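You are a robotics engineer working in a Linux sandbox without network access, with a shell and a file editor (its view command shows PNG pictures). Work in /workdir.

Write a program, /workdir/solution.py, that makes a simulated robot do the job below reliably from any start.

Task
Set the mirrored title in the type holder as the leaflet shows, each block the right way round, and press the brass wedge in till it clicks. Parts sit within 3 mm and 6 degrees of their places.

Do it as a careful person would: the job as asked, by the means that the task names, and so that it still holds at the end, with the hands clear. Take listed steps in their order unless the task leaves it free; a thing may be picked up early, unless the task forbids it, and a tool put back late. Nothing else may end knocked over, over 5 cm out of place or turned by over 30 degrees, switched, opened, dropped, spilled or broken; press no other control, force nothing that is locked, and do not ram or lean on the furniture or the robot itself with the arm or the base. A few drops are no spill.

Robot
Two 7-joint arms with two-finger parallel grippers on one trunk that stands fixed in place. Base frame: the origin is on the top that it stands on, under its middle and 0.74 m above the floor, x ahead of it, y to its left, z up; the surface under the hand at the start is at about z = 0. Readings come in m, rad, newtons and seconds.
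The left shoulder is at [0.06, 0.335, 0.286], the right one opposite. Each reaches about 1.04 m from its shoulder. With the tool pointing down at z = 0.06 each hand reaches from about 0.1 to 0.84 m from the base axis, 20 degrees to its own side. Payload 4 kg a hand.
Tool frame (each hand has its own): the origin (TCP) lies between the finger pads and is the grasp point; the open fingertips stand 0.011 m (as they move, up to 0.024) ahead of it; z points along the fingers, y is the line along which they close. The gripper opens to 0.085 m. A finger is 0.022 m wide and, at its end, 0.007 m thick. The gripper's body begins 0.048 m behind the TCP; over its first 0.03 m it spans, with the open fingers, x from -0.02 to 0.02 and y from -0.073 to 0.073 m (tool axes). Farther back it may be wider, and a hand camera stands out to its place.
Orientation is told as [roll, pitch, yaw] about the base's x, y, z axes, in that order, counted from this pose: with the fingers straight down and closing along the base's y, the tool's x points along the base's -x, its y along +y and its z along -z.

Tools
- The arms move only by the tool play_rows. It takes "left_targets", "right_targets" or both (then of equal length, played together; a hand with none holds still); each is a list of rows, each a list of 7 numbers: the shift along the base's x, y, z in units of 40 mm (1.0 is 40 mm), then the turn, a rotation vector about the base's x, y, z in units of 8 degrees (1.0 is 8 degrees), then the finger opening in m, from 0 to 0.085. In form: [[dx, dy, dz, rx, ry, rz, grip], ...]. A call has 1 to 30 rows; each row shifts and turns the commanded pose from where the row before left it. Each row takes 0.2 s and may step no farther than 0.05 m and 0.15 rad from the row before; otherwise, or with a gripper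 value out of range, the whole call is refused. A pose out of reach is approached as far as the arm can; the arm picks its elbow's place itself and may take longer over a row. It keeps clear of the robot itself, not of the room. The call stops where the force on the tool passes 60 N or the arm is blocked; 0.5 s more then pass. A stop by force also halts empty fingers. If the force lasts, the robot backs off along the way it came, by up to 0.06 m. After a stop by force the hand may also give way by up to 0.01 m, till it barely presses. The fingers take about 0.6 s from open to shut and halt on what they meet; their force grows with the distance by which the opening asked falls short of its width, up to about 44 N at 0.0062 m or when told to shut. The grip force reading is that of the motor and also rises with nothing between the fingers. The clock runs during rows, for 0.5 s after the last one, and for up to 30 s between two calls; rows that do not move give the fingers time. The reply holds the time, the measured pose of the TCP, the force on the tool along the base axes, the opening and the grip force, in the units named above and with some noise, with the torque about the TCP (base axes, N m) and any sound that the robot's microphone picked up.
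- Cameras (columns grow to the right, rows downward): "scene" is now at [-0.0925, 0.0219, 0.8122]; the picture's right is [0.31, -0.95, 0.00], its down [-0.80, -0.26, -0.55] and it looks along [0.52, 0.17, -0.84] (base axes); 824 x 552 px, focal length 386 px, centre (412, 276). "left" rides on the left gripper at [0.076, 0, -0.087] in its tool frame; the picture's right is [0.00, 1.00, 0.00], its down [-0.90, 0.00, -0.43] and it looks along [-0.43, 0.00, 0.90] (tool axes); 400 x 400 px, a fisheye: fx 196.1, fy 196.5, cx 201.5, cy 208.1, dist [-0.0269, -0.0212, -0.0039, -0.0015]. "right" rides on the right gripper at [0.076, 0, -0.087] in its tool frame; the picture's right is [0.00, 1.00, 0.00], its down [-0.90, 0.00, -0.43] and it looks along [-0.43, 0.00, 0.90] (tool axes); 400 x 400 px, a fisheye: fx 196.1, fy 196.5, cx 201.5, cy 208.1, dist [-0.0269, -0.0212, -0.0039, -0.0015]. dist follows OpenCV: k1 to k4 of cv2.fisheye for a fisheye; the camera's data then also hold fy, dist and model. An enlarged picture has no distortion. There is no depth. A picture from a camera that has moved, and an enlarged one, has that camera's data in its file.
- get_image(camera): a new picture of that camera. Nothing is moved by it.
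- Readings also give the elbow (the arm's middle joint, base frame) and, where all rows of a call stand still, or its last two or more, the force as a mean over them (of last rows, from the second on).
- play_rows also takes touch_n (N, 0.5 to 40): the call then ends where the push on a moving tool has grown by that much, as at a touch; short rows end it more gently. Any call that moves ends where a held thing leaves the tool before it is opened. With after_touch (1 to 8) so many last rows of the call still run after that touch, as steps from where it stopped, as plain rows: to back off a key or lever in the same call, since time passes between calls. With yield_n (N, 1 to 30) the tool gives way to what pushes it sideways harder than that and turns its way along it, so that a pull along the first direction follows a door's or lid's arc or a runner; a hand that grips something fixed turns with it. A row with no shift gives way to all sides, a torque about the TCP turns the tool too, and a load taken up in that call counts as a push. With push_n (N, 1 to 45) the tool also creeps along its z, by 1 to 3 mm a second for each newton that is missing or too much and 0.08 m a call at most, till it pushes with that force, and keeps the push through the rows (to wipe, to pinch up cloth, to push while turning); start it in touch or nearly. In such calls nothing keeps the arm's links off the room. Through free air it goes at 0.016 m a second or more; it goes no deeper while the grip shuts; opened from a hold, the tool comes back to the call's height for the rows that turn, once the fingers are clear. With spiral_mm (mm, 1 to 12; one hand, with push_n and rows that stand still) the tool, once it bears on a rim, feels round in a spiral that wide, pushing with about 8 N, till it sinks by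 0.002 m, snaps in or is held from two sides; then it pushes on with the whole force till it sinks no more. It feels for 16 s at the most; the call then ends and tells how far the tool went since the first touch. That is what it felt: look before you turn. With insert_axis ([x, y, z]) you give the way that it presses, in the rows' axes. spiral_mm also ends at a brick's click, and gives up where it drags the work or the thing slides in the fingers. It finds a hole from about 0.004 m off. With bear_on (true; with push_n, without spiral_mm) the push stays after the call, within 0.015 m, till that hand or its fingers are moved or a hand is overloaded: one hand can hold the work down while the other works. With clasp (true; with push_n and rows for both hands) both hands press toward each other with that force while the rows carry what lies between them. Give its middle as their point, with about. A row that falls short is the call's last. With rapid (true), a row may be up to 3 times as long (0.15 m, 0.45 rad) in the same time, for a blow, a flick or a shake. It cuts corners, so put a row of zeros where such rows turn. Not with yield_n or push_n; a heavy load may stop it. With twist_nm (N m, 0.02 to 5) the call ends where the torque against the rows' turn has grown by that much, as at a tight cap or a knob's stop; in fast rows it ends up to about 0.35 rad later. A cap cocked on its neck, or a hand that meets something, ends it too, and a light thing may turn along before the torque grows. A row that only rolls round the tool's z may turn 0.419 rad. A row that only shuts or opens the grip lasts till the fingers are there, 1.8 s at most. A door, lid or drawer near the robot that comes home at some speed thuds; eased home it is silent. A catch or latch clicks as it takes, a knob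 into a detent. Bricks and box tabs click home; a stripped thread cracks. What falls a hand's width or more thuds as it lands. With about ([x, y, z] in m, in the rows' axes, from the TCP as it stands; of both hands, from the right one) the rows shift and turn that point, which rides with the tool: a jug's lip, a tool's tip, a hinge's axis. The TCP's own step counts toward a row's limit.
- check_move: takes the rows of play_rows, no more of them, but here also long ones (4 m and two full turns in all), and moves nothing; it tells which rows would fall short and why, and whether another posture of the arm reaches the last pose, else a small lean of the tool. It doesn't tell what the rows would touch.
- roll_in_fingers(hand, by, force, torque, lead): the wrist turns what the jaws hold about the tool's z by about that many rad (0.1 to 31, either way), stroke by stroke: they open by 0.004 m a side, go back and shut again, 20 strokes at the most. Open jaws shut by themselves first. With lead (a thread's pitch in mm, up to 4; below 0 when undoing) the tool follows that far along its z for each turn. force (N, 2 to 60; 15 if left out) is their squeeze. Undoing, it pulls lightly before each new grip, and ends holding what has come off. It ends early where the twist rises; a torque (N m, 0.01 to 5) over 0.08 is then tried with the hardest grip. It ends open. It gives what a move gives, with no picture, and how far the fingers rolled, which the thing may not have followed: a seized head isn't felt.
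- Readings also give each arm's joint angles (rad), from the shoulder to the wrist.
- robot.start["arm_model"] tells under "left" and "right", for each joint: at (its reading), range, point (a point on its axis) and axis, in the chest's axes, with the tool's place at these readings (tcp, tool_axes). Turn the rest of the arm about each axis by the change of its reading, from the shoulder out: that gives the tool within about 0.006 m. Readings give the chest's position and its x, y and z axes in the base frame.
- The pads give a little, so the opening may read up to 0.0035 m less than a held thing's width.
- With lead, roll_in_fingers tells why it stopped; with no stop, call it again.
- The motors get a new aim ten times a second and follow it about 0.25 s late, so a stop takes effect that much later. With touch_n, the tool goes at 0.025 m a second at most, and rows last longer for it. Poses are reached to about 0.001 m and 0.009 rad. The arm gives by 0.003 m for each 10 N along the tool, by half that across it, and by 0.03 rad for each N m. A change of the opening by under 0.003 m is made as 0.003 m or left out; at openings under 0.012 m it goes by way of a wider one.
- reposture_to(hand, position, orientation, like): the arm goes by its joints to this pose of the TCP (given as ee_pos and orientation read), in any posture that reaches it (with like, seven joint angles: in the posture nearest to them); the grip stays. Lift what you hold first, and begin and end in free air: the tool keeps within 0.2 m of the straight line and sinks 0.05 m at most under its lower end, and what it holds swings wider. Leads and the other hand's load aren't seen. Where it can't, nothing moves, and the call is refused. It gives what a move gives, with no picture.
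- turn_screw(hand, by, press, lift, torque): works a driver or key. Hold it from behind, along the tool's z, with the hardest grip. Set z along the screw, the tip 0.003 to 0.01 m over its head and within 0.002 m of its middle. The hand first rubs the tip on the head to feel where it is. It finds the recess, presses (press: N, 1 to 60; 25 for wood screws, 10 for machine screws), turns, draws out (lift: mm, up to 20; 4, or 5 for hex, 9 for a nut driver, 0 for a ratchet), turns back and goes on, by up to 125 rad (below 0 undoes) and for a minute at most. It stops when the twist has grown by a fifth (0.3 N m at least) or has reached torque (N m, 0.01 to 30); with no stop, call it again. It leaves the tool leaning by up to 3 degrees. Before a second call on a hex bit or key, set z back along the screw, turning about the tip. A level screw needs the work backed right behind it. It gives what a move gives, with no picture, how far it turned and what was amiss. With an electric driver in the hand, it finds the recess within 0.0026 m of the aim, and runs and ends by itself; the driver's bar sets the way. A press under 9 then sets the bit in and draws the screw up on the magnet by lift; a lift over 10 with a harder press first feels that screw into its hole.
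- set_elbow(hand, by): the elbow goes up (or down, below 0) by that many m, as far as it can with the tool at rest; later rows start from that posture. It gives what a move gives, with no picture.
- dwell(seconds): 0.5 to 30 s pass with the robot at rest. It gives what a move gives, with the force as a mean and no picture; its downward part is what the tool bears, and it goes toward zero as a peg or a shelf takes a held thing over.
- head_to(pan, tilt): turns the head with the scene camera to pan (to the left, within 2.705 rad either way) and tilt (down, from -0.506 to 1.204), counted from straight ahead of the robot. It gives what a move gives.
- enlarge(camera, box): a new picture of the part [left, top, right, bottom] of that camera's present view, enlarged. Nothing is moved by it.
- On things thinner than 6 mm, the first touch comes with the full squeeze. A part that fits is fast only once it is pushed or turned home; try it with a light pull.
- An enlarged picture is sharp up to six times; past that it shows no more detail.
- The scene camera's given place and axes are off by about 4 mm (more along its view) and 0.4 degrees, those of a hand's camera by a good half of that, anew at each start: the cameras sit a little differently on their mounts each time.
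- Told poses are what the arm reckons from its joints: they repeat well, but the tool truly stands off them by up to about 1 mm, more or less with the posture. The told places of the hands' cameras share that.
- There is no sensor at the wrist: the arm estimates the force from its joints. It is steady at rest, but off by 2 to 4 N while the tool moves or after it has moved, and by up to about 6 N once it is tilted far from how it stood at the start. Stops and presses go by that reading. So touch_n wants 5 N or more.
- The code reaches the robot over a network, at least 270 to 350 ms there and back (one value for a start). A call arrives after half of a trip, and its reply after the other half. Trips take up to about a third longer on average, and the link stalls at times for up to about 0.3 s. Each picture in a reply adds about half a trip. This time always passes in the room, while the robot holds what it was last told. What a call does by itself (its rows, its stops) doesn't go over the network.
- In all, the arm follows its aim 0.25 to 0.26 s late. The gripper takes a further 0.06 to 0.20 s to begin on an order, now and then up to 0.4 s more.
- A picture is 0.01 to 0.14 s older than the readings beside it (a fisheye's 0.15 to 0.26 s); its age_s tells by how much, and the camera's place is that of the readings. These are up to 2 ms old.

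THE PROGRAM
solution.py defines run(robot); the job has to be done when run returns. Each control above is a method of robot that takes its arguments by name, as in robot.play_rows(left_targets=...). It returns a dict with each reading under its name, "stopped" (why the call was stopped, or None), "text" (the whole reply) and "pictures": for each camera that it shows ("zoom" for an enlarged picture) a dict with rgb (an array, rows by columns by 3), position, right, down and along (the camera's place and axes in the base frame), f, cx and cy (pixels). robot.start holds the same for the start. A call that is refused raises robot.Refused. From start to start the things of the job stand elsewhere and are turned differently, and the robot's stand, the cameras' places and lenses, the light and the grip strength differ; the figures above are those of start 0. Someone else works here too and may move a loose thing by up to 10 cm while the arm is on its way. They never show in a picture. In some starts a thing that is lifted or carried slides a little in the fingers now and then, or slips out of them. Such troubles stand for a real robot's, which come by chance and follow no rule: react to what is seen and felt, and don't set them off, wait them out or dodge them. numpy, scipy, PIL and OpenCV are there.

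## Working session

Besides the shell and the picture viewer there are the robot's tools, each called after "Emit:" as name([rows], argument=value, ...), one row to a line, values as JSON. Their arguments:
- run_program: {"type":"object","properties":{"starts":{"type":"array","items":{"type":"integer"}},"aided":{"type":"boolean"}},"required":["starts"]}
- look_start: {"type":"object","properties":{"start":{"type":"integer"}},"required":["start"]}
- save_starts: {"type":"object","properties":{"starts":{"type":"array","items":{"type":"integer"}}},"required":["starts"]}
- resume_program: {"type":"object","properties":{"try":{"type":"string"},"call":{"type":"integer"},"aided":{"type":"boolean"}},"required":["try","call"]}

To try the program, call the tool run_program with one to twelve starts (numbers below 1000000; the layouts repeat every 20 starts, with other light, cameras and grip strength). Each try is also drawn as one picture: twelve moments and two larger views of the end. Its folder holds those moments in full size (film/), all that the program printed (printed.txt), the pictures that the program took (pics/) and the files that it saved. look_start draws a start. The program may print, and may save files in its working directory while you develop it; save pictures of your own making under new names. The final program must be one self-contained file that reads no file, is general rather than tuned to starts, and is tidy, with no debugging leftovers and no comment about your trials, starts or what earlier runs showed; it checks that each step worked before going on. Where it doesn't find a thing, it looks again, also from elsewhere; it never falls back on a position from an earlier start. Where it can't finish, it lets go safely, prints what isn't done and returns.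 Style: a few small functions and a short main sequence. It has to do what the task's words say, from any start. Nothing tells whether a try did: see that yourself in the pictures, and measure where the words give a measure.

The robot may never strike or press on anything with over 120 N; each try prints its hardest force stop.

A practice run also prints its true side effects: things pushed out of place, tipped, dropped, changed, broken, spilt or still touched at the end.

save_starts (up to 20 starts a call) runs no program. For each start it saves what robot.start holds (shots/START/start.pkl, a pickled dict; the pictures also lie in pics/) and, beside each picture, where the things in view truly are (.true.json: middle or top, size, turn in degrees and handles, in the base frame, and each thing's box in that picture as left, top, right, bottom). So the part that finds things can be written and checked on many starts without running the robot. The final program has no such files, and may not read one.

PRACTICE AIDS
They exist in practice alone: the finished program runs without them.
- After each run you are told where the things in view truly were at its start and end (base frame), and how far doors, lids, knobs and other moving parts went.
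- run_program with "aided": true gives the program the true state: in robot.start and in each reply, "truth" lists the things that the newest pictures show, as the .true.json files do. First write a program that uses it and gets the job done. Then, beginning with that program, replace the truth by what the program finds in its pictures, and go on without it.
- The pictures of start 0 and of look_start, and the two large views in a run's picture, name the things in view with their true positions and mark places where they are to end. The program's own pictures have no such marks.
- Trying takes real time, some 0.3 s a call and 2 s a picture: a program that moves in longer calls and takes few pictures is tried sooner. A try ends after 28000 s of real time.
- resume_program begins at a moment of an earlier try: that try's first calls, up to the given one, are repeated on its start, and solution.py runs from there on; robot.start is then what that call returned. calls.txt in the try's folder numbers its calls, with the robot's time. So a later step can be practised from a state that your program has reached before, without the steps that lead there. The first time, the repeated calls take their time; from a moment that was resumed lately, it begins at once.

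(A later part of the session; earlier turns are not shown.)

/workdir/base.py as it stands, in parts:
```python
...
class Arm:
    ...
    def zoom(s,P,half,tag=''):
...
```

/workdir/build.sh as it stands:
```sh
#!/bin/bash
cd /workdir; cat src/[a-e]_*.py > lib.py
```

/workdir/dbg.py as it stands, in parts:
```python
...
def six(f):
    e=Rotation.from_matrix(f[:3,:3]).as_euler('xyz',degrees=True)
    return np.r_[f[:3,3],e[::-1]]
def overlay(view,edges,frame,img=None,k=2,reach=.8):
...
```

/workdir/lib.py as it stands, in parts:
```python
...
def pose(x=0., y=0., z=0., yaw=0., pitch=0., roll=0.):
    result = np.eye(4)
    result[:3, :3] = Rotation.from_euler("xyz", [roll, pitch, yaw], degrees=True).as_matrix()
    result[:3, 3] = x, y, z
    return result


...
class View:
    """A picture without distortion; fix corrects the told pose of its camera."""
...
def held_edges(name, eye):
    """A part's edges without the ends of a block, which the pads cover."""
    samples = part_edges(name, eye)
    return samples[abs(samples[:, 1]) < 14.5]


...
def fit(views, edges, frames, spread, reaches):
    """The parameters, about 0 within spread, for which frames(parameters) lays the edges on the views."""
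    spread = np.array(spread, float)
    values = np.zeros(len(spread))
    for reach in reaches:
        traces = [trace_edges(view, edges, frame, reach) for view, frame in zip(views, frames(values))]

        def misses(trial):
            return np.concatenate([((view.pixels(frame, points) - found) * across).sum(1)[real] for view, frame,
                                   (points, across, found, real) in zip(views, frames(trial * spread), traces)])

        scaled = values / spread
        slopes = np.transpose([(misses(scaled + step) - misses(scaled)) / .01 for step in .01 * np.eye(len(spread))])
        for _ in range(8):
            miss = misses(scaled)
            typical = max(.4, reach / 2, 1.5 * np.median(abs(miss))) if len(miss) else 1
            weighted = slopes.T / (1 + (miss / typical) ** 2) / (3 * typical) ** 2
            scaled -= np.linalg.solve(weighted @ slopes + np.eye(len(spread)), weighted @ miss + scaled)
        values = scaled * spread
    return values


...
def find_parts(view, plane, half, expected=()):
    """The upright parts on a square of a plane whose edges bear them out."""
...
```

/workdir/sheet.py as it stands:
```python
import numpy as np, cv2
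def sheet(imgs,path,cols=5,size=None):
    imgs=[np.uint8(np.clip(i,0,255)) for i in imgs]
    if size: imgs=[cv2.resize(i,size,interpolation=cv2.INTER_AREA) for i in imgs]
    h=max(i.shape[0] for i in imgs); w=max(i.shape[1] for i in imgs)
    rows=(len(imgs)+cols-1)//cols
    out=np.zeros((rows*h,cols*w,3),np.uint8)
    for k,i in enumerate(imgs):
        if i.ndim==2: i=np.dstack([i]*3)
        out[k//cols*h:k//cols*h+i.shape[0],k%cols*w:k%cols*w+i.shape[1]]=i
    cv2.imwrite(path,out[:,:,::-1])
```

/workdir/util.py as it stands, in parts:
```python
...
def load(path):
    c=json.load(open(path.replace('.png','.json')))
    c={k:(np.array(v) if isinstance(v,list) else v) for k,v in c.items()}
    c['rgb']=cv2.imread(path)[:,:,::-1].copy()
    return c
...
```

View /workdir/v/a.png

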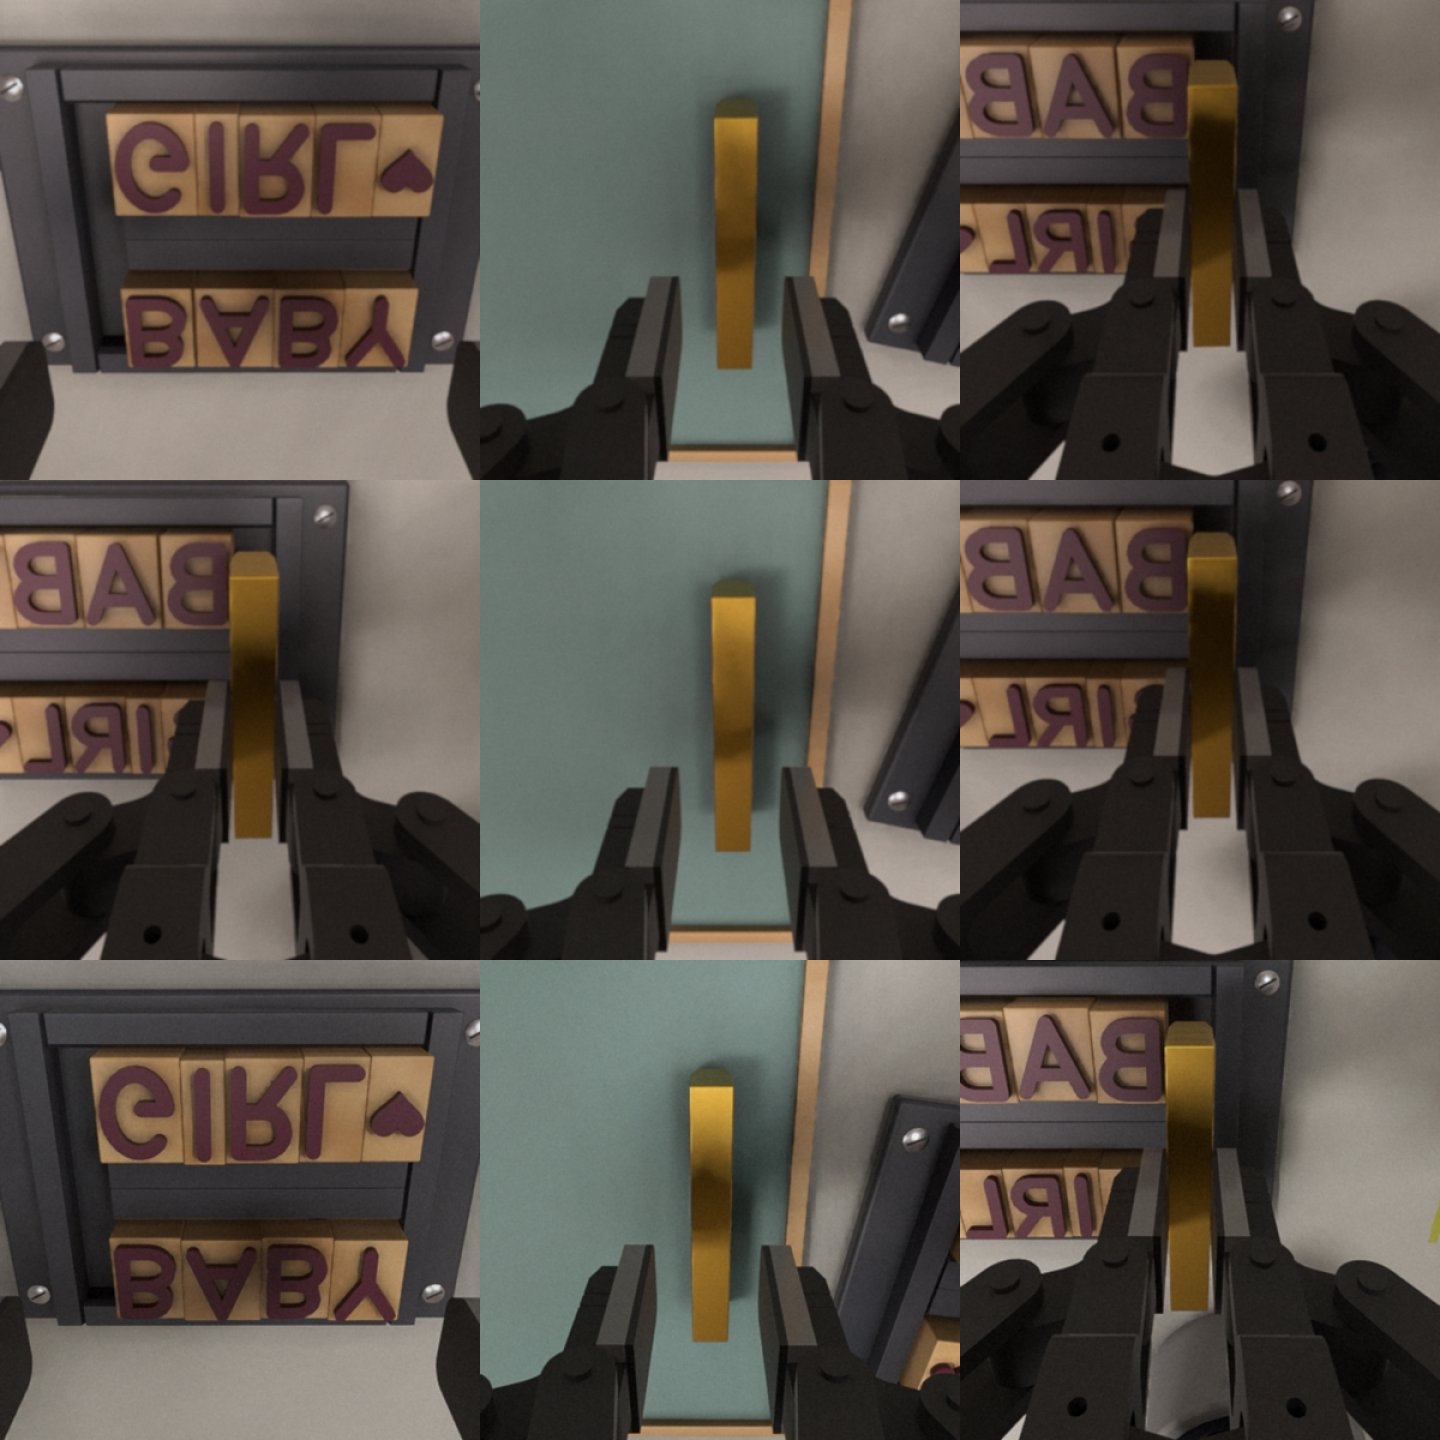

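```bash
cd /workdir && cat > src/z_dev.py <<'EOF'


# ---- development hooks
import pickle as _pickle
_LOG = []
_View_init, _refine, _run = View.__init__, refine, run


def _init(self, picture, fix=np.eye(4)):
    _View_init(self, picture, fix)
    self.key = (np.array(picture["position"]), picture["f"], picture["cx"], picture["cy"], fix.copy())


View.__init__ = _init


def refine(view, part, spread, model=part_edges):
    out = _refine(view, part, spread, model)
    if model is not part_edges:
        _LOG.append((model.__name__, view.key, part.name, part.pose, spread, out[0], out[1].pose))
    return out


def run(robot):
    try:
        _run(robot)
    finally:
        _pickle.dump(_LOG, open("fits.pkl", "wb"))
EOF
cat > dev.sh <<'EOF'
#!/bin/bash
cd /workdir; ./build.sh; cat lib.py src/z_dev.py > solution.py; python -c "import solution"
EOF
chmod +x dev.sh; sed -i 's/for _ in range(8):\n        parts/X/' src/e_job.py; python - <<'EOF'
p='/workdir/src/e_job.py'; s=open(p).read()
s=s.replace("    for _ in range(8):\n        parts = bench.find","    for _ in range(5):\n        parts = bench.find")
open(p,'w').write(s)
EOF
./dev.sh
```

```text
(no output)
```

Emit:
run_program(starts=[0,5,2,12])

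```text
start 0: the program ran to its end; ended at 733 s after 369 calls; force stops 0; side effects: none; picture: runs/011_start0/film.png
truly, at the start (base frame, m): type block middle [0.311, 0.137, 0.018], turned 61.0 degrees; type block middle [0.408, 0.153, 0.018], turned -106.0 degrees; type block middle [0.372, 0.236, 0.018], turned -124.0 degrees; type block middle [0.276, 0.182, 0.018], turned -138.0 degrees; type block middle [0.342, 0.186, 0.018], turned -118.0 degrees; type block middle [0.487, 0.279, 0.012], turned -104.0 degrees; type block middle [0.29, 0.236, 0.018], turned -128.0 degrees; type block middle [0.366, 0.103, 0.018], turned -121.0 degrees; type block middle [0.546, 0.24, 0.012], turned 86.0 degrees; locking wedge middle [0.282, 0.089, 0.017], turned -122.0 degrees; type board middle [0.331, 0.169, 0.005], turned -122.0 degrees; leaflet middle [0.618, 0.004, 0.133], turned -135.0 degrees; leaflet middle [0.314, -0.3, 0.133], turned -135.0 degrees; tie ribbon middle [0.084, -0.148, 0.001]
truly, at the end (base frame, m): type block middle [0.25, -0.015, 0.02], turned -135.0 degrees; type block middle [0.201, -0.065, 0.02], turned -136.0 degrees; type block middle [0.218, -0.048, 0.02], turned -135.0 degrees; type block middle [0.235, -0.031, 0.02], turned -135.0 degrees; type block middle [0.214, 0.026, 0.02], turned -135.0 degrees; type block middle [0.202, 0.013, 0.02], turned -135.0 degrees; type block middle [0.188, 0.0, 0.02], turned -135.0 degrees; type block middle [0.175, -0.011, 0.02], turned 45.0 degrees; type block middle [0.163, -0.025, 0.02], turned -135.0 degrees; locking wedge middle [0.287, 0.092, 0.017], turned -122.0 degrees; leaflet middle [0.314, -0.3, 0.133], turned -135.0 degrees
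  seated R 0.97 [ 0.9  0.6 -0.9] [-0.1 -0.  -0.1]
I right 180
   grip I 0.65 [1.8 0.4 0.2] [ 0.2 -0.2  0.2]
   down [ 1.   1.  -0.1]
   seated I 1.0 [ 0.5 -0.7 -1.3] [0.  0.  0.1]
shift G left [[-1.0, -0.0, 0.0], [0.0, -1.0, 0.0], [0.0, 0.0, 1.0]] [306.61185653 139.18605202   2.94650115]
G right 0
   grip G 0.88 [ 0.4  1.7 -0.6] [ 0.1 -0.3 -0. ]
   down [-0.2 -0.1  1.1]
   seated G 0.78 [0.5 0.2 0.1] [ 0.1 -0.2 -0. ]
   seated Y 0.79 [-0.6  0.7 -0.3] [-0.  -0.   0.5]
   seated B 0.76 [-0.4  1.4  0.1] [ 0.4 -0.   0.3]
   seated A 0.91 [-0.1  1.3 -0.9] [-0.2 -0.  -0.4]
   seated B 0.7 [ 0.8  1.5 -0. ] [ 0.3 -0.1  0.4]
   seated heart 0.7 [-0.4  0.5 -0.4] [-0. -0.  0.]
   seated L 0.79 [-0.5  0.9 -0.8] [-0.   0.1  0. ]
   seated R 0.92 [-0.4  0.9 -1.2] [-0.1  0.2 -0.1]
   seated I 1.0 [-0.2  0.2 -1.1] [-0.1 -0.1  0.1]
   seated G 0.87 [ 0.   0.9 -1.1] [ 0.3 -0.1  0.5]
wedge right 180
   grip wedge 0.64 [-4.  -0.3  0.1] [ 0.  -6.8  0.2]
   down [ 0.5 -0.5 14.5]
   grip wedge 0.76 [ 0.2 -0.1  0.2] [ 0.  -0.9  0.3]
   down [-0.1 -0.7 14.4]
   grip wedge 0.68 [ 0.  -0.1 -0.2] [0.  0.  0.1]
   down [ 0.1  0.7 10. ]
   grip wedge 0.72 [-0.4  0.3  0.1] [0.  0.2 0. ]
   down [ 0.3  0.2 14.2]
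wedge does not go into its slot; trying again
wedge right 180
   grip wedge 0.69 [-4.2 -0.3  0.2] [-0.  -6.5  0.2]
   down [-0.1  0.5 14.8]
   grip wedge 0.71 [ 0.2 -0.1 -0.1] [-0.  -0.3  0.3]
   down [-0.1  1.  13.1]
   grip wedge 0.75 [-0.  -0.   0.1] [0.  0.1 0.1]
   down [0.1 1.3 9.5]
   grip wedge 0.76 [ 0.1  0.1 -0. ] [-0.  -0.2  0.1]
   down [ 0.   0.1 14.9]
wedge does not go into its slot; trying again
wedge right 180
   grip wedge 0.69 [-4.9 -0.4 -0.1] [ 0.  -6.7  0. ]
   down [-0.5 -0.5 15. ]
   grip wedge 0.79 [-0.4 -0.2 -0.6] [0.  0.8 0.3]
   down [-0.3 -0.1 15. ]
   grip wedge 0.69 [0.3 0.3 0.3] [-0.  -0.8  0.1]
   down [-0.4  0.4 13.4]
   grip wedge 0.74 [ 0.  -0.1 -0.4] [-0.  -0.1  0.2]
   down [-0.7 -0.1 15. ]
wedge does not go into its slot; trying again
wedge right 180
   grip wedge 0.71 [-5.3 -0.3 -0.7] [-0.  -5.5  0.2]
wedge has slid in the fingers; trying again
wedge right 180
   grip wedge 0.71 [-4.6 -0.1 -0.4] [ 0.  -6.1  0.1]
   down [-0.2 -0.6 15.5]
   grip wedge 0.72 [ 0.  -0.1 -0.1] [0.  0.3 0.3]
   down [-0.3 -0.2 14.6]
   grip wedge 0.81 [ 0.1 -0.2  0.5] [-0.  -1.1  0.2]
   down [-0.3  0.4 13. ]
   grip wedge 0.74 [0.1 0.4 0.2] [-0.  -0.3  0.1]
   down [-0.5 -0.  14.8]
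wedge does not go into its slot; trying again
Not finished: wedge could not be set

start 5: the program ran to its end; ended at 348 s after 169 calls; force stops 0; side effects: none; picture: runs/011_start5/film.png
truly, at the start (base frame, m): type block middle [0.302, 0.081, 0.018], turned -26.0 degrees; type block middle [0.408, 0.079, 0.018], turned -114.0 degrees; type block middle [0.375, 0.157, 0.018], turned -129.0 degrees; type block middle [0.253, 0.104, 0.018], turned -129.0 degrees; type block middle [0.34, 0.111, 0.018], turned -123.0 degrees; type block middle [0.271, 0.28, 0.012], turned -94.0 degrees; type block middle [0.289, 0.15, 0.018], turned 54.0 degrees; type block middle [0.355, 0.026, 0.018], turned -126.0 degrees; type block middle [0.512, 0.159, 0.012], turned -114.0 degrees; locking wedge middle [0.271, 0.021, 0.017], turned -127.0 degrees; leaflet middle [0.582, -0.02, 0.133], turned -135.0 degrees; type board middle [0.327, 0.095, 0.005], turned -127.0 degrees; leaflet middle [0.278, -0.335, 0.133], turned -135.0 degrees
truly, at the end (base frame, m): type block middle [0.215, -0.051, 0.02], turned -135.0 degrees; type block middle [0.165, -0.099, 0.02], turned -135.0 degrees; type block middle [0.182, -0.083, 0.02], turned -135.0 degrees; type block middle [0.199, -0.066, 0.02], turned -135.0 degrees; type block middle [0.178, -0.009, 0.02], turned -135.0 degrees; type block middle [0.166, -0.022, 0.02], turned -135.0 degrees; type block middle [0.152, -0.035, 0.02], turned -135.0 degrees; type block middle [0.138, -0.05, 0.02], turned 45.0 degrees; type block middle [0.512, 0.159, 0.012], turned -114.0 degrees; locking wedge middle [0.271, 0.021, 0.017], turned -127.0 degrees; leaflet middle [0.278, -0.335, 0.133], turned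 -135.0 degrees
right [166.8 -61.7   0. ] -135.19 [ 0.6 -0.2  2.1]
Y right 0
   grip Y 0.96 [ 0.7 -1.6 -0.3] [-0.3 -0.6  0.6]
   down [ 0.7 -0.1  0.8]
   seated Y 0.99 [ 0.8  0.3 -0.9] [-0.  -0.1 -0.2]
B right 0
   grip B 0.86 [ 0.6 -1.3 -0.7] [ 0.1 -0.2 -0. ]
   down [-0.1  0.   1.6]
   seated B 0.96 [0.9 0.7 0.3] [-0.1  0.  -0.3]
A right 0
   grip A 0.95 [ 1.2 -1.3 -0.7] [ 0.1  0.2 -0.2]
   down [-0.4 -0.4  0.7]
   seated A 0.9 [ 0.7 -0.3 -0.9] [ 0.1 -0.1  0.5]
B right 0
   grip B 0.86 [ 0.9 -1.4 -0.9] [-0.1 -0.8  0.2]
   down [-0.  -0.3  1.2]
   seated B 0.92 [ 0.5 -0.2  0.6] [-0.2 -0.4 -0.1]
heart right 0
   grip heart 0.88 [ 0.8 -1.5  0.9] [-0.   0.4  0.1]
   down [-0.9 -0.7  1.3]
   seated heart 0.84 [ 0.8 -0.4 -0.4] [0.  0.  0.1]
L right 0
   grip L 0.86 [ 0.8 -1.4 -2.6] [-0.  -0.3  0. ]
   down [-0.2 -0.1  1.2]
   seated L 0.95 [ 1.  -0.4 -0.7] [-0.  -0.   0.1]
R right 180
   grip R 0.74 [-0.8 -1.7 -0.5] [0.1 1.3 0. ]
   down [ 0.2 -0.4  0.4]
   seated R 0.87 [-0.8 -0.3 -0. ] [-0.   0.1  0.3]
I right 180
   grip I 0.67 [ 0.7 -0.9  2.1] [ 0.  -4.   0.1]
   down [-0.7 -0.1 -2. ]
   seated I 0.45 [ 0.4 -0.2 -0.1] [0.  0.  0.1]
I does not sit right; trying again
I cannot be gripped; trying again
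I cannot be gripped; trying again
I cannot be gripped; trying again
I cannot be gripped; trying again
Not finished: I could not be set

start 2: the program ran to its end; ended at 497 s after 238 calls; force stops 0; side effects: none; picture: runs/011_start2/film.png
truly, at the start (base frame, m): type block middle [0.34, 0.146, 0.018], turned 21.0 degrees; type block middle [0.444, 0.158, 0.018], turned -7.0 degrees; type block middle [0.45, 0.229, 0.018], turned -142.0 degrees; type block middle [0.32, 0.203, 0.018], turned -142.0 degrees; type block middle [0.406, 0.191, 0.018], turned -136.0 degrees; type block middle [0.313, 0.372, 0.012], turned -112.0 degrees; type block middle [0.365, 0.24, 0.018], turned 41.0 degrees; type block middle [0.403, 0.105, 0.018], turned -139.0 degrees; type block middle [0.561, 0.135, 0.012], turned 141.0 degrees; locking wedge middle [0.319, 0.118, 0.017], turned -140.0 degrees; type board middle [0.391, 0.178, 0.005], turned -140.0 degrees; leaflet middle [0.653, 0.04, 0.133], turned -135.0 degrees; leaflet middle [0.349, -0.264, 0.133], turned -135.0 degrees; tie ribbon middle [0.119, -0.113, 0.001]
truly, at the end (base frame, m): type block middle [0.286, 0.02, 0.02], turned -135.0 degrees; type block middle [0.236, -0.03, 0.02], turned -135.0 degrees; type block middle [0.253, -0.013, 0.02], turned -135.0 degrees; type block middle [0.269, 0.004, 0.02], turned -135.0 degrees; type block middle [0.249, 0.061, 0.02], turned -135.0 degrees; type block middle [0.237, 0.049, 0.02], turned -135.0 degrees; type block middle [0.223, 0.035, 0.02], turned -135.0 degrees; type block middle [0.211, 0.023, 0.02], turned -135.0 degrees; type block middle [0.198, 0.011, 0.02], turned -135.0 degrees; locking wedge middle [0.204,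 -0.023, 0.019], turned -135.0 degrees; leaflet middle [0.349, -0.264, 0.133], turned -135.0 degrees
 ] -135.09 [-0.2 -1.4 -1.9]
Y right 0
   grip Y 0.97 [ 2.4 -1.6 -1.7] [ 0.1  0.  -0.2]
   down [0.1 0.4 0.8]
   seated Y 0.97 [ 1.1  0.7 -0.6] [-0.  -0.1 -0.1]
B right 0
   grip B 0.85 [ 1.5 -1.5 -1.1] [ 0.2  0.1 -0.2]
   down [-0.4  0.5  1.3]
   seated B 0.95 [ 0.6  0.  -0.2] [0.1 0.  0.5]
A right 0
   grip A 0.94 [-0.8 -1.4 -0.9] [ 0.1  0.8 -0.3]
   down [0.2 0.2 1.4]
   seated A 0.94 [ 1.1  0.4 -0.6] [ 0.  -0.1  0.4]
B right 0
   grip B 0.83 [ 2.4 -1.5 -1.7] [ 0.2  0.1 -0.3]
   down [ 0.5 -0.2  1.3]
   seated B 0.95 [1.3 0.5 1.3] [ 0.  -0.4  0.3]
heart right 0
   grip heart 0.87 [ 0.8 -1.6 -0.8] [-0.1  0.2  0.1]
   down [0.3 0.4 1. ]
   seated heart 0.86 [ 1.2  0.6 -0.2] [-0.   0.1 -0.1]
shift L left [[-1.0, -0.0, 0.0], [0.0, -1.0, 0.0], [0.0, 0.0, 1.0]] [366.27055187 165.28959875   2.98006145]
L is no longer where it was; trying again
shift L left [[-1.0, -0.0, 0.0], [0.0, -1.0, 0.0], [0.0, 0.0, 1.0]] [366.27055187 165.28959875   2.98006145]
L right 0
   grip L 0.87 [ 0.2 -1.5 -1.2] [-0.1  0.2  0.1]
   down [-0.6 -0.1  1.3]
   seated L 0.99 [ 0.6  0.4 -0.4] [-0.  -0.1  0.2]
shift R right [[-1.0, -0.0, 0.0], [0.0, -1.0, 0.0], [0.0, 0.0, 1.0]] [366.27055187 165.28959875   2.98006145]
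R right 0
   grip R 0.87 [ 1.8 -1.7 -0.6] [-0.2  0.9  0.3]
   down [-0.1  0.1  1. ]
   seated R 1.0 [ 0.7  0.6 -0.7] [-0.1 -0.1  0.1]
I right 0
   grip I 0.99 [ 0.4 -1.6 -1.8] [-0.   0.4  0.1]
   down [-0.1  0.4  1.3]
   seated I 1.0 [ 0.9  0.4 -1.1] [-0.  -0.1  0.2]
shift G right [[-1.0, -0.0, 0.0], [0.0, -1.0, 0.0], [0.0, 0.0, 1.0]] [380.36783934 136.98294786   2.98103221]
G right 0
   grip G 0.92 [ 2.1 -1.7 -1. ] [ 0.2  0.6 -0.2]
   down [-0.8 -0.1  1.1]
   seated G 0.92 [ 0.5 -0.3  0.2] [-0.  -0.1 -0.1]
   seated Y 0.94 [ 0.   1.3 -0. ] [-0.1 -0.   0.6]
   seated B 0.94 [-0.   1.3 -1.3] [0.2 0.1 0.6]
   seated A 0.92 [ 0.5  1.6 -0.9] [-0.3  0.   0.2]
   seated B 0.83 [ 1.6  1.7 -1.2] [-0.  -0.1  0.1]
   seated heart 0.81 [-0.5  0.9 -0.8] [-0.  -0.   0.1]
   seated L 0.96 [-0.5  0.9 -0.9] [ 0.1  0.2 -0.3]
   seated R 0.93 [-0.2  0.8 -0.3] [-0.   0.2 -0. ]
   seated I 0.91 [0.1 0.5 0.2] [-0.   0.1  0.5]
   seated G 0.92 [ 0.4  0.3 -0.7] [ 0.3 -0.2  0.8]
wedge right 180
   grip wedge 0.89 [-0.5 -0.3 -0.1] [0.  0.2 0.1]
   down [ 0.1 -0.1  1.6]
   seated wedge 0.86 [-0.1 -0.5  1.9] [-0.   0.1  0. ]
press 29.000047999984005 [1.0, 0.0, 0.0002], [0.0, 1.0, 0.0], [-0.0002, 0.0, 1.0]]
head pan, tilt: [0.452, 1.052]
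heard: snap
Not finished: the right hand did not get there: None

start 12: the program ran to its end; ended at 728 s after 349 calls; force stops 0; side effects: none; picture: runs/011_start12/film.png
truly, at the start (base frame, m): type block middle [0.239, 0.353, 0.018], turned 94.0 degrees; type block middle [0.302, 0.412, 0.018], turned -93.0 degrees; type block middle [0.237, 0.469, 0.018], turned -91.0 degrees; type block middle [0.175, 0.352, 0.018], turned -91.0 degrees; type block middle [0.217, 0.407, 0.018], turned 15.0 degrees; type block middle [0.15, 0.597, 0.012], turned -90.0 degrees; type block middle [0.174, 0.41, 0.018], turned 92.0 degrees; type block middle [0.317, 0.324, 0.018], turned 145.0 degrees; type block middle [0.379, 0.418, 0.012], turned 86.0 degrees; locking wedge middle [0.24, 0.297, 0.017], turned -89.0 degrees; leaflet middle [0.534, 0.49, 0.133], turned -90.0 degrees; leaflet middle [0.534, 0.06, 0.133], turned -90.0 degrees; tie ribbon middle [0.264, 0.005, 0.001]; type board middle [0.238, 0.391, 0.005], turned -89.0 degrees
truly, at the end (base frame, m): type block middle [0.287, 0.217, 0.02], turned -90.0 degrees; type block middle [0.287, 0.147, 0.02], turned -90.0 degrees; type block middle [0.287, 0.17, 0.02], turned -90.0 degrees; type block middle [0.287, 0.194, 0.02], turned -90.0 degrees; type block middle [0.232, 0.219, 0.02], turned -90.0 degrees; type block middle [0.232, 0.202, 0.02], turned -90.0 degrees; type block middle [0.233, 0.182, 0.02], turned -90.0 degrees; type block middle [0.233, 0.166, 0.02], turned 90.0 degrees; type block middle [0.232, 0.148, 0.02], turned -90.0 degrees; locking wedge middle [0.26, 0.128, 0.019], turned -90.0 degrees; type board middle [0.238, 0.391, 0.005], turned -89.0 degrees
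8 -0.4]
   down [-0.2  0.1  0.7]
   seated A 0.83 [ 1.2 -0.7 -1.5] [ 0.1  0.1 -0. ]
shift B left [[-1.0, -0.0, 0.0], [0.0, -1.0, 0.0], [0.0, 0.0, 1.0]] [368.7478776  203.97575805   2.9703609 ]
B right 180
   grip B 0.7 [-1.4  1.3 -1.4] [ 0.1 -0.1  0.1]
   down [-0.4  0.2  1.3]
   seated B 0.93 [-0.5 -0.4  0. ] [-0.   0.   0.2]
shift heart right [[0.0, -1.0, -0.0], [1.0, 0.0, -0.2], [0.2, 0.0, 1.0]] [138.75535628 214.14547317   3.10087265]
shift heart right [[-1.0, -0.0, 0.0], [0.0, -1.0, 0.0], [0.0, 0.0, 1.0]] [238.85868313 354.07159822   3.15989892]
heart right 0
   grip heart 0.9 [-0.7  0.9 -0.8] [-0.2 -0.1  0.2]
   down [-0.6  0.2  0.7]
   seated heart 0.78 [ 0.6 -0.3 -0.4] [ 0.   0.1 -0. ]
shift L left [[1.0, -0.0, -0.2], [0.0, 1.0, -0.0], [0.2, 0.0, 1.0]] [238.85868313 354.07159822   3.15989892]
L right 0
   grip L 0.89 [ 1.5  1.  -1. ] [-0.1 -0.   0.2]
   down [ 0.1 -0.4  1.1]
   seated L 0.97 [ 1.2 -0.5 -0.5] [ 0.  -0.  -0.5]
shift R left [[0.0, -1.0, -0.0], [0.9, 0.0, -0.4], [0.4, 0.0, 0.9]] [238.85868313 354.07159822   3.15989892]
R right 0
   grip R 0.86 [-0.3  1.3 -0.9] [-0.2 -0.1  0.3]
   down [-0.5  0.1  0.9]
   seated R 0.93 [ 1.   0.4 -0.6] [ 0.  -0.1  0.2]
I right 0
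   grip I 0.99 [-1.   0.8 -0.3] [ 0.1  0.  -0.1]
   down [-0.   0.   1.3]
   seated I 0.68 [ 0.6  0.3 -0.4] [-0.  -0.  -0.1]
shift G left [[-1.0, -0.0, 0.2], [0.0, -1.0, -0.0], [0.2, 0.0, 1.0]] [238.85868313 354.07159822   3.15989892]
G is no longer where it was; trying again
shift G left [[-1.0, -0.0, 0.2], [0.0, -1.0, -0.0], [0.2, 0.0, 1.0]] [238.85868313 354.07159822   3.15989892]
G right 0
   grip G 0.88 [-1.5  0.7 -1.9] [-0.   0.2 -0. ]
   down [-1.   0.4  1.1]
   seated G 0.77 [ 0.8 -0.4  0.1] [ 0.1 -0.3 -0.1]
   seated Y 0.76 [-0.6  0.9 -0.2] [-0.1  0.   0. ]
   seated B 0.83 [-0.4  1.1 -0.9] [ 0.  -0.   0.3]
   seated A 0.93 [-0.2  1.1 -1.4] [-0.3 -0.  -0.1]
   seated B 0.85 [ 0.1  1.3 -1. ] [ 0.  -0.   0.2]
   seated heart 0.7 [-0.4  0.3 -0.5] [-0.  -0.   0.1]
   seated L 0.83 [-0.5  0.3 -1.1] [0.  0.1 0. ]
   seated R 0.92 [-0.4  1.2 -1.5] [-0.1  0.3  0.2]
   seated I 1.0 [-0.1  0.9 -1. ] [-0.1 -0.1  0.1]
   seated G 0.88 [ 0.1  0.6 -1. ] [ 0.4 -0.2  0.2]
wedge right 180
   grip wedge 0.81 [-0.5  0.9 -1.4] [-0.   1.6  0.2]
   down [0.4 1.6 3.5]
   seated wedge 0.75 [-0.2 -0.3  0.9] [0.  0.3 0.3]
press 29.100095999872 .0, 0.0002], [0.0, 1.0, 0.0001], [-0.0002, -0.0001, 1.0]]
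head pan, tilt: [0.452, 1.052]
heard: snap
Not finished: the right hand did not get there: None
```

```bash
cd /workdir && cat >> dbg.py <<'EOF'
import pickle
def fits(run):
    pics={}
    for f in sorted(glob.glob(f'/workdir/runs/{run}/pics/*zoom.json')):
        c=json.load(open(f)); pics[f]=np.r_[np.array(c['position'])*1000,c['f'],c['cx'],c['cy']]
    out=[]
    for model,key,name,p0,spread,score,p1 in pickle.load(open(f'/workdir/runs/{run}/fits.pkl','rb')):
        k=np.r_[key[0]*1000,key[1:4]]
        f=min(pics,key=lambda f:np.abs(pics[f]-k).sum())
        out.append(dict(model=model,view=View(util.load(f.replace('.json','.png')),key[4]),name=name,p0=p0,p1=p1,score=score,spread=spread,fix=key[4],file=f))
    return out
EOF
python - <<'EOF'
from dbg import *
ims=[]
for run in ('011_start5','011_start0','011_start12'):
  F=fits(run); print(run,six(F[0]['fix']))
  for f in F:
    if f['model']=='held_edges' and f['name']!='wedge':
        print(f['name'],six(inv(f['p0'])@f['view'].pose@inv(f['fix'])),six(inv(f['p0'])@f['p1']))
        if f['name'] in 'LRI' : ims.append(overlay(f['view'],lambda e:held_edges(f['name'],e),f['p1'],k=1))
sheet(ims,'v/a.png',3,(500,500))
EOF
```

```text
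011_start5 [ 0.59 -0.19  2.07 -0.08 -0.06  0.14]
Y [-74.28   1.48 124.64  90.05   0.02 154.46] [-0.78  1.66  0.35 -0.59  0.57  0.34]
B [-73.91   1.44 125.03  90.     0.06 154.53] [-0.64  1.32  0.67  0.03  0.22 -0.05]
A [-74.75   1.64 124.21  90.02   0.07 154.47] [-1.15  1.33  0.67  0.21 -0.21 -0.05]
B [-73.85   1.62 124.86  89.94   0.06 154.52] [-1.07  1.47  0.89 -0.21  0.78  0.09]
heart [-71.51   1.61 125.08  89.94   0.02 154.53] [-0.73  1.46 -0.88 -0.08 -0.4   0.02]
L [-71.8    1.67 124.77  90.01   0.09 154.57] [-0.82  1.37  2.61 -0.02  0.34  0.01]
R [ 78.04   1.7  124.36 -90.05  -0.06 154.58] [ 1.07  1.68  0.51 -0.02 -1.32 -0.05]
I [ 82.54   1.49 124.75 -90.01  -0.04 154.49] [-1.66  0.91 -1.61 -0.06  3.99 -0.05]
011_start0 [-0.41 -3.26 -1.51  0.05  0.14 -0.24]
Y [-75.48  -1.53 124.75  89.97  -0.05 154.52] [ 1.2  -1.17  1.59 -0.09  0.26  0.09]
B [-75.25  -2.28 124.54  89.93   0.02 154.41] [-0.87 -2.2   1.1  -0.02  0.02  0.  ]
A [-75.84  -1.81 125.05  89.98   0.06 154.51] [-1.02 -1.89 -1.01  0.07 -0.8  -0.02]
B [-75.23  -2.12 124.51  90.01   0.04 154.49] [-0.3  -1.96 -2.29  0.01  0.36  0.  ]
heart [-72.9   -1.92 124.45  89.95   0.02 154.41] [-0.46 -1.87  1.16 -0.14 -0.28  0.13]
L [-73.22  -1.79 124.6   89.96   0.05 154.4 ] [-1.64 -1.81  0.82 -0.02 -0.16  0.06]
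R [-75.05  -1.8  124.65  90.     0.09 154.45] [-1.15 -1.79  0.4  -0.03 -0.27  0.01]
I [ 81.12  -1.85 124.62 -90.09  -0.06 154.53] [-1.82 -0.4  -0.22 -0.22  0.18 -0.19]
G [-76.08  -1.75 124.7   89.92   0.03 154.47] [-0.41 -1.69  0.6   0.04  0.3  -0.07]
011_start12 [-2.95  0.72  4.19  0.04  0.03 -0.13]
Y [-73.89  -0.84 124.46  89.94   0.08 154.47] [-1.11 -0.96  2.33  0.2  -0.   -0.11]
Y [-72.87  -0.2  122.27  89.74  -0.14 154.58] [-0.38 -0.13  0.07  0.01  0.1   0.  ]
B [-73.45  -1.39 124.81  89.99   0.03 154.57] [-0.41 -1.21  1.36  0.11  0.31 -0.08]
A [-74.33  -0.97 124.55  89.94   0.06 154.61] [-0.69 -1.15  1.04  0.36  0.83 -0.18]
B [ 78.    -1.27 124.3  -90.1   -0.   154.48] [ 1.38 -1.29  1.4  -0.05  0.1  -0.06]
heart [-71.05  -0.96 124.7   89.99   0.05 154.54] [ 0.66 -0.86  0.78 -0.25  0.12  0.16]
L [-71.49  -0.96 124.62  89.94   0.02 154.62] [-1.54 -0.92  0.96 -0.24  0.04  0.13]
R [-72.86  -1.16 124.48  89.88   0.08 154.56] [ 0.23 -1.3   0.95 -0.27  0.09  0.21]
I [-68.66  -0.89 124.18  89.96   0.05 154.59] [ 0.98 -0.81  0.29  0.08 -0.03 -0.06]
G [-74.5   -0.86 124.9   90.04   0.   154.57] [ 1.51 -0.69  1.9   0.02 -0.16  0.03]
```

View /workdir/v/a.png

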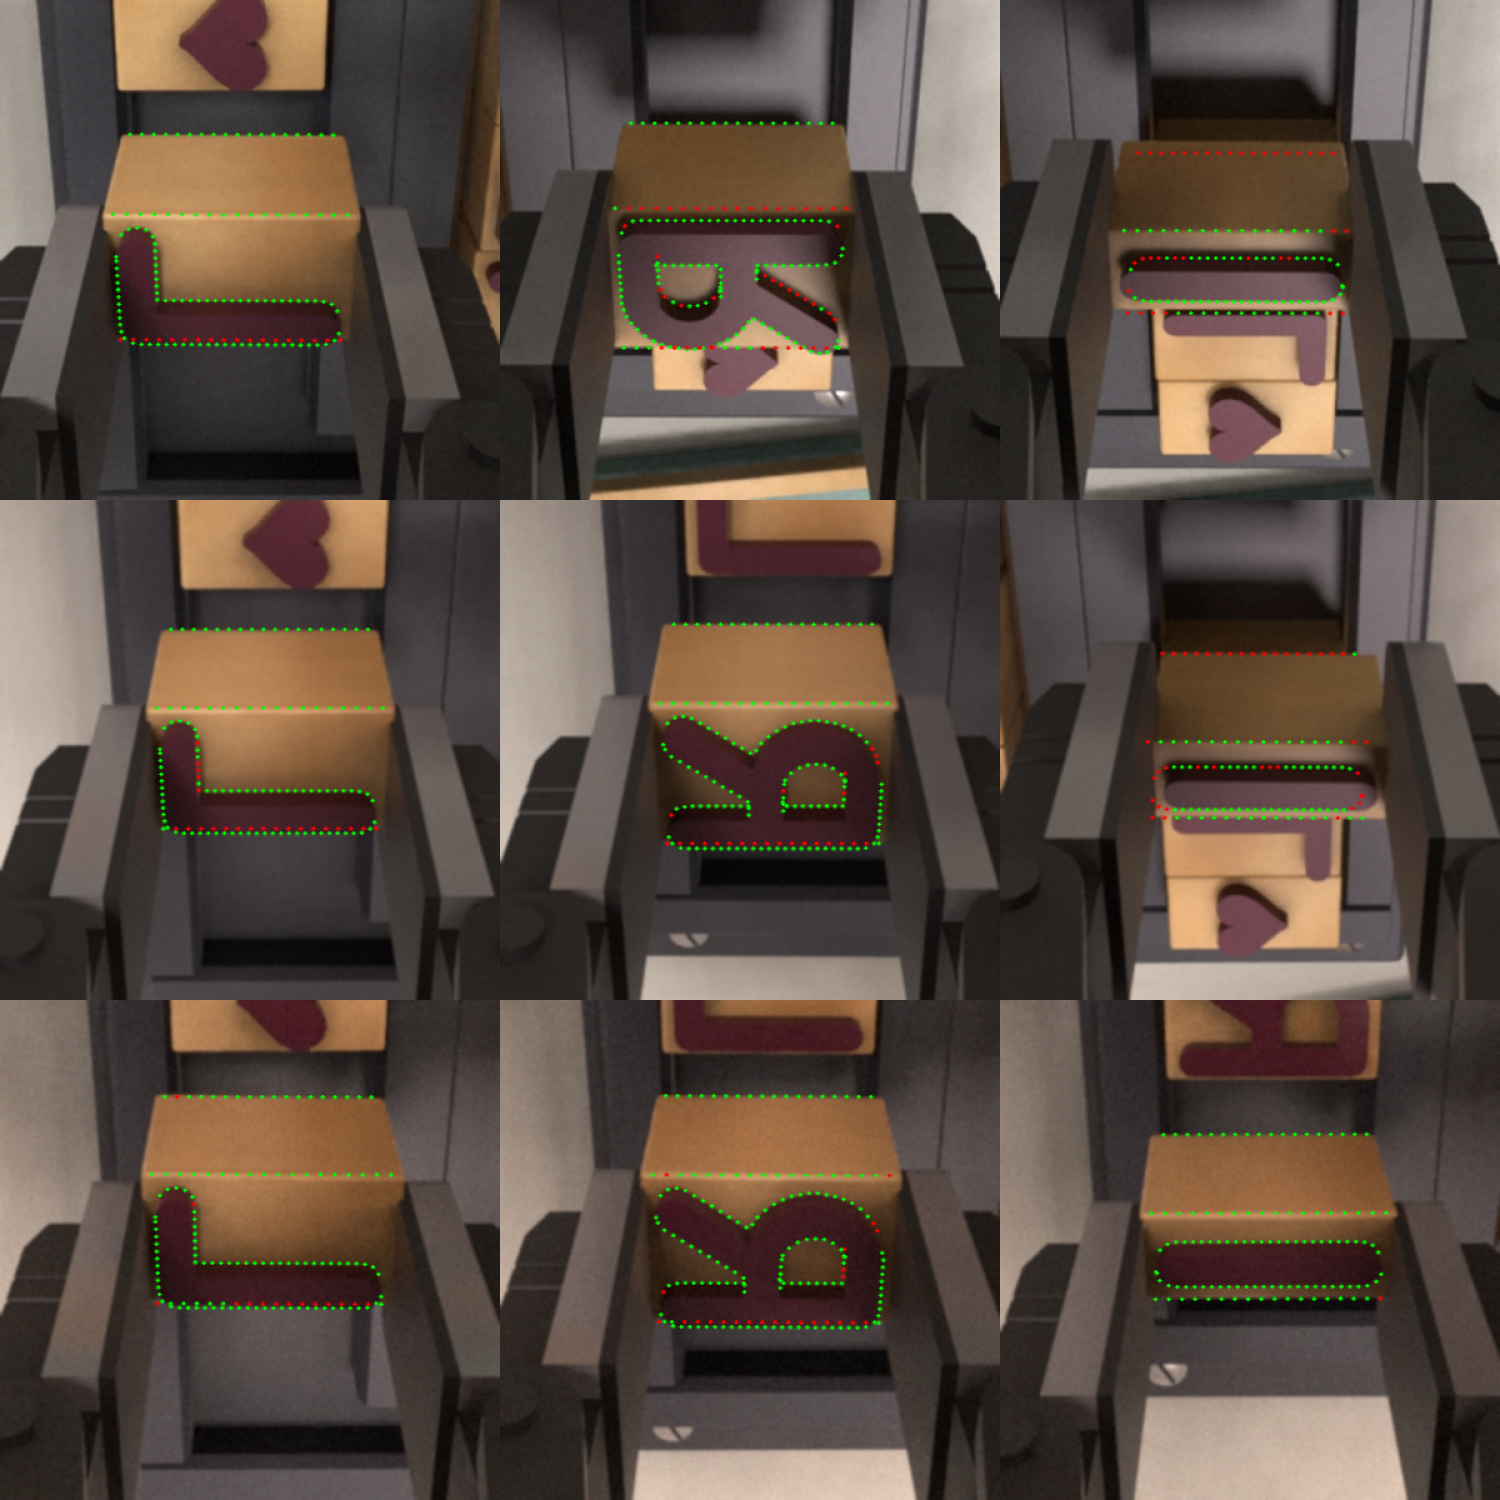

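```bash
cd /workdir && tail -32 runs/011_start5/calls.txt | tr '\n' ';'; python - <<'EOF'
from dbg import *
F=fits('011_start5')
ims=[]
for f in F[-3:]:
    print(f['file'],f['model'],f['name'],six(f['p1']))
    ims.append(overlay(f['view'],lambda e:getattr(lib,f['model'])(f['name'],e),f['p1'],k=1))
sheet(ims,'v/a.png',3,(600,600))
for f in sorted(glob.glob('runs/011_start5/pics/*zoom.png'))[-14:]:
    v=View(util.load(f))
    if v.pose[2,3]>500:
        print(f,[(p.name,six(p.pose)[:4]) for p in find_parts(v,pose(166,-61,3,-135),100)])
EOF
```

```text
138 269.9 s play_rows;139 270.2 s enlarge;140 271.9 s play_rows;141 273.3 s play_rows;142 280.2 s play_rows;143 281.8 s play_rows;144 282.1 s enlarge;145 282.8 s enlarge;146 283.5 s enlarge;147 284.2 s enlarge;148 284.9 s enlarge;149 287.1 s enlarge;150 287.7 s enlarge;151 295.6 s play_rows;152 297.1 s play_rows;153 298.7 s play_rows;154 300.3 s play_rows;155 300.6 s enlarge;156 309.5 s play_rows;157 310.9 s play_rows;158 312.6 s play_rows;159 314.2 s play_rows;160 314.5 s enlarge;161 323.3 s play_rows;162 324.8 s play_rows;163 326.5 s play_rows;164 328.1 s play_rows;165 328.5 s enlarge;166 342.8 s play_rows;167 344.3 s play_rows;168 345.9 s play_rows;169 347.5 s play_rows;/workdir/runs/011_start5/pics/152_zoom.json face_edges R [ 152.88  -36.4     7.99 -134.94    0.16   -0.04]
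/workdir/runs/011_start5/pics/163_zoom.json held_edges I [ 142.46  -49.14   38.58 -135.37    3.87    0.01]
/workdir/runs/011_start5/pics/169_zoom.json face_edges I [ 140.45  -48.94    7.89 -135.07    0.05   -0.01]
runs/011_start5/pics/175_zoom.png []
runs/011_start5/pics/176_zoom.png []
runs/011_start5/pics/177_zoom.png []
runs/011_start5/pics/178_zoom.png []
runs/011_start5/pics/179_zoom.png [('I', array([ 138.58,  -45.91,    2.87, -135.25])), ('R', array([ 152.25,  -31.55,    2.69, -135.31])), ('B', array([ 165.43,  -95.37,    3.14, -135.46])), ('Y', array([ 216.04,  -46.75,    2.  , -135.23])), ('A', array([ 181.78,  -78.49,    4.36, -135.12])), ('heart', array([ 178.69,   -4.97,    2.58, -135.19])), ('L', array([ 166.08,  -17.83,    3.27, -135.11]))]
runs/011_start5/pics/180_zoom.png [('I', array([ 138.61,  -45.92,    2.88, -135.28])), ('R', array([ 152.25,  -31.54,    2.81, -135.36])), ('Y', array([ 216.04,  -46.75,    2.11, -135.1 ])), ('heart', array([ 178.83,   -4.98,    2.31, -135.45])), ('L', array([ 166.25,  -17.87,    2.88, -135.37])), ('B', array([ 199.74,  -62.7 ,    2.42, -135.23]))]
runs/011_start5/pics/181_zoom.png [('R', array([ 152.52,  -31.54,    2.08, -135.32])), ('I', array([ 138.58,  -45.79,    3.02, -135.24])), ('B', array([ 165.64,  -95.39,    2.6 , -135.62])), ('heart', array([ 178.88,   -4.9 ,    2.45, -135.86])), ('Y', array([ 215.88,  -46.65,    2.6 , -135.01])), ('A', array([ 182.18,  -78.5 ,    3.45, -134.98])), ('B', array([ 199.68,  -62.62,    2.6 , -135.36])), ('L', array([ 166.22,  -17.8 ,    3.  , -135.25]))]
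runs/011_start5/pics/187_zoom.png [('R', array([ 152.5 ,  -31.53,    2.13, -135.32])), ('I', array([ 138.54,  -45.79,    3.15, -135.28])), ('B', array([ 165.64,  -95.38,    2.66, -135.67])), ('Y', array([ 215.91,  -46.66,    2.52, -135.27])), ('heart', array([ 178.86,   -4.9 ,    2.45, -135.33])), ('A', array([ 182.05,  -78.5 ,    3.72, -135.22])), ('B', array([ 199.65,  -62.61,    2.67, -135.22])), ('L', array([ 166.22,  -17.8 ,    3.02, -135.19]))]
runs/011_start5/pics/193_zoom.png [('R', array([ 152.49,  -31.53,    2.17, -135.29])), ('I', array([ 138.55,  -45.79,    3.11, -135.24])), ('B', array([ 165.67,  -95.38,    2.57, -135.7 ])), ('heart', array([ 178.87,   -4.9 ,    2.44, -135.86])), ('Y', array([ 215.94,  -46.66,    2.46, -135.27])), ('A', array([ 182.17,  -78.5 ,    3.48, -134.96])), ('B', array([ 199.75,  -62.65,    2.4 , -135.27])), ('L', array([ 166.21,  -17.8 ,    3.05, -135.26]))]
runs/011_start5/pics/198_zoom.png [('R', array([ 152.47,  -31.53,    2.22, -135.31])), ('I', array([ 138.56,  -45.79,    3.1 , -135.25])), ('heart', array([ 178.85,   -4.9 ,    2.52, -135.85])), ('Y', array([ 215.9 ,  -46.66,    2.54, -135.29])), ('B', array([ 165.67,  -95.38,    2.59, -135.71])), ('A', array([ 182.19,  -78.5 ,    3.41, -134.94])), ('B', array([ 199.7 ,  -62.63,    2.51, -135.37])), ('L', array([ 166.2 ,  -17.79,    3.09, -135.17]))]
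```

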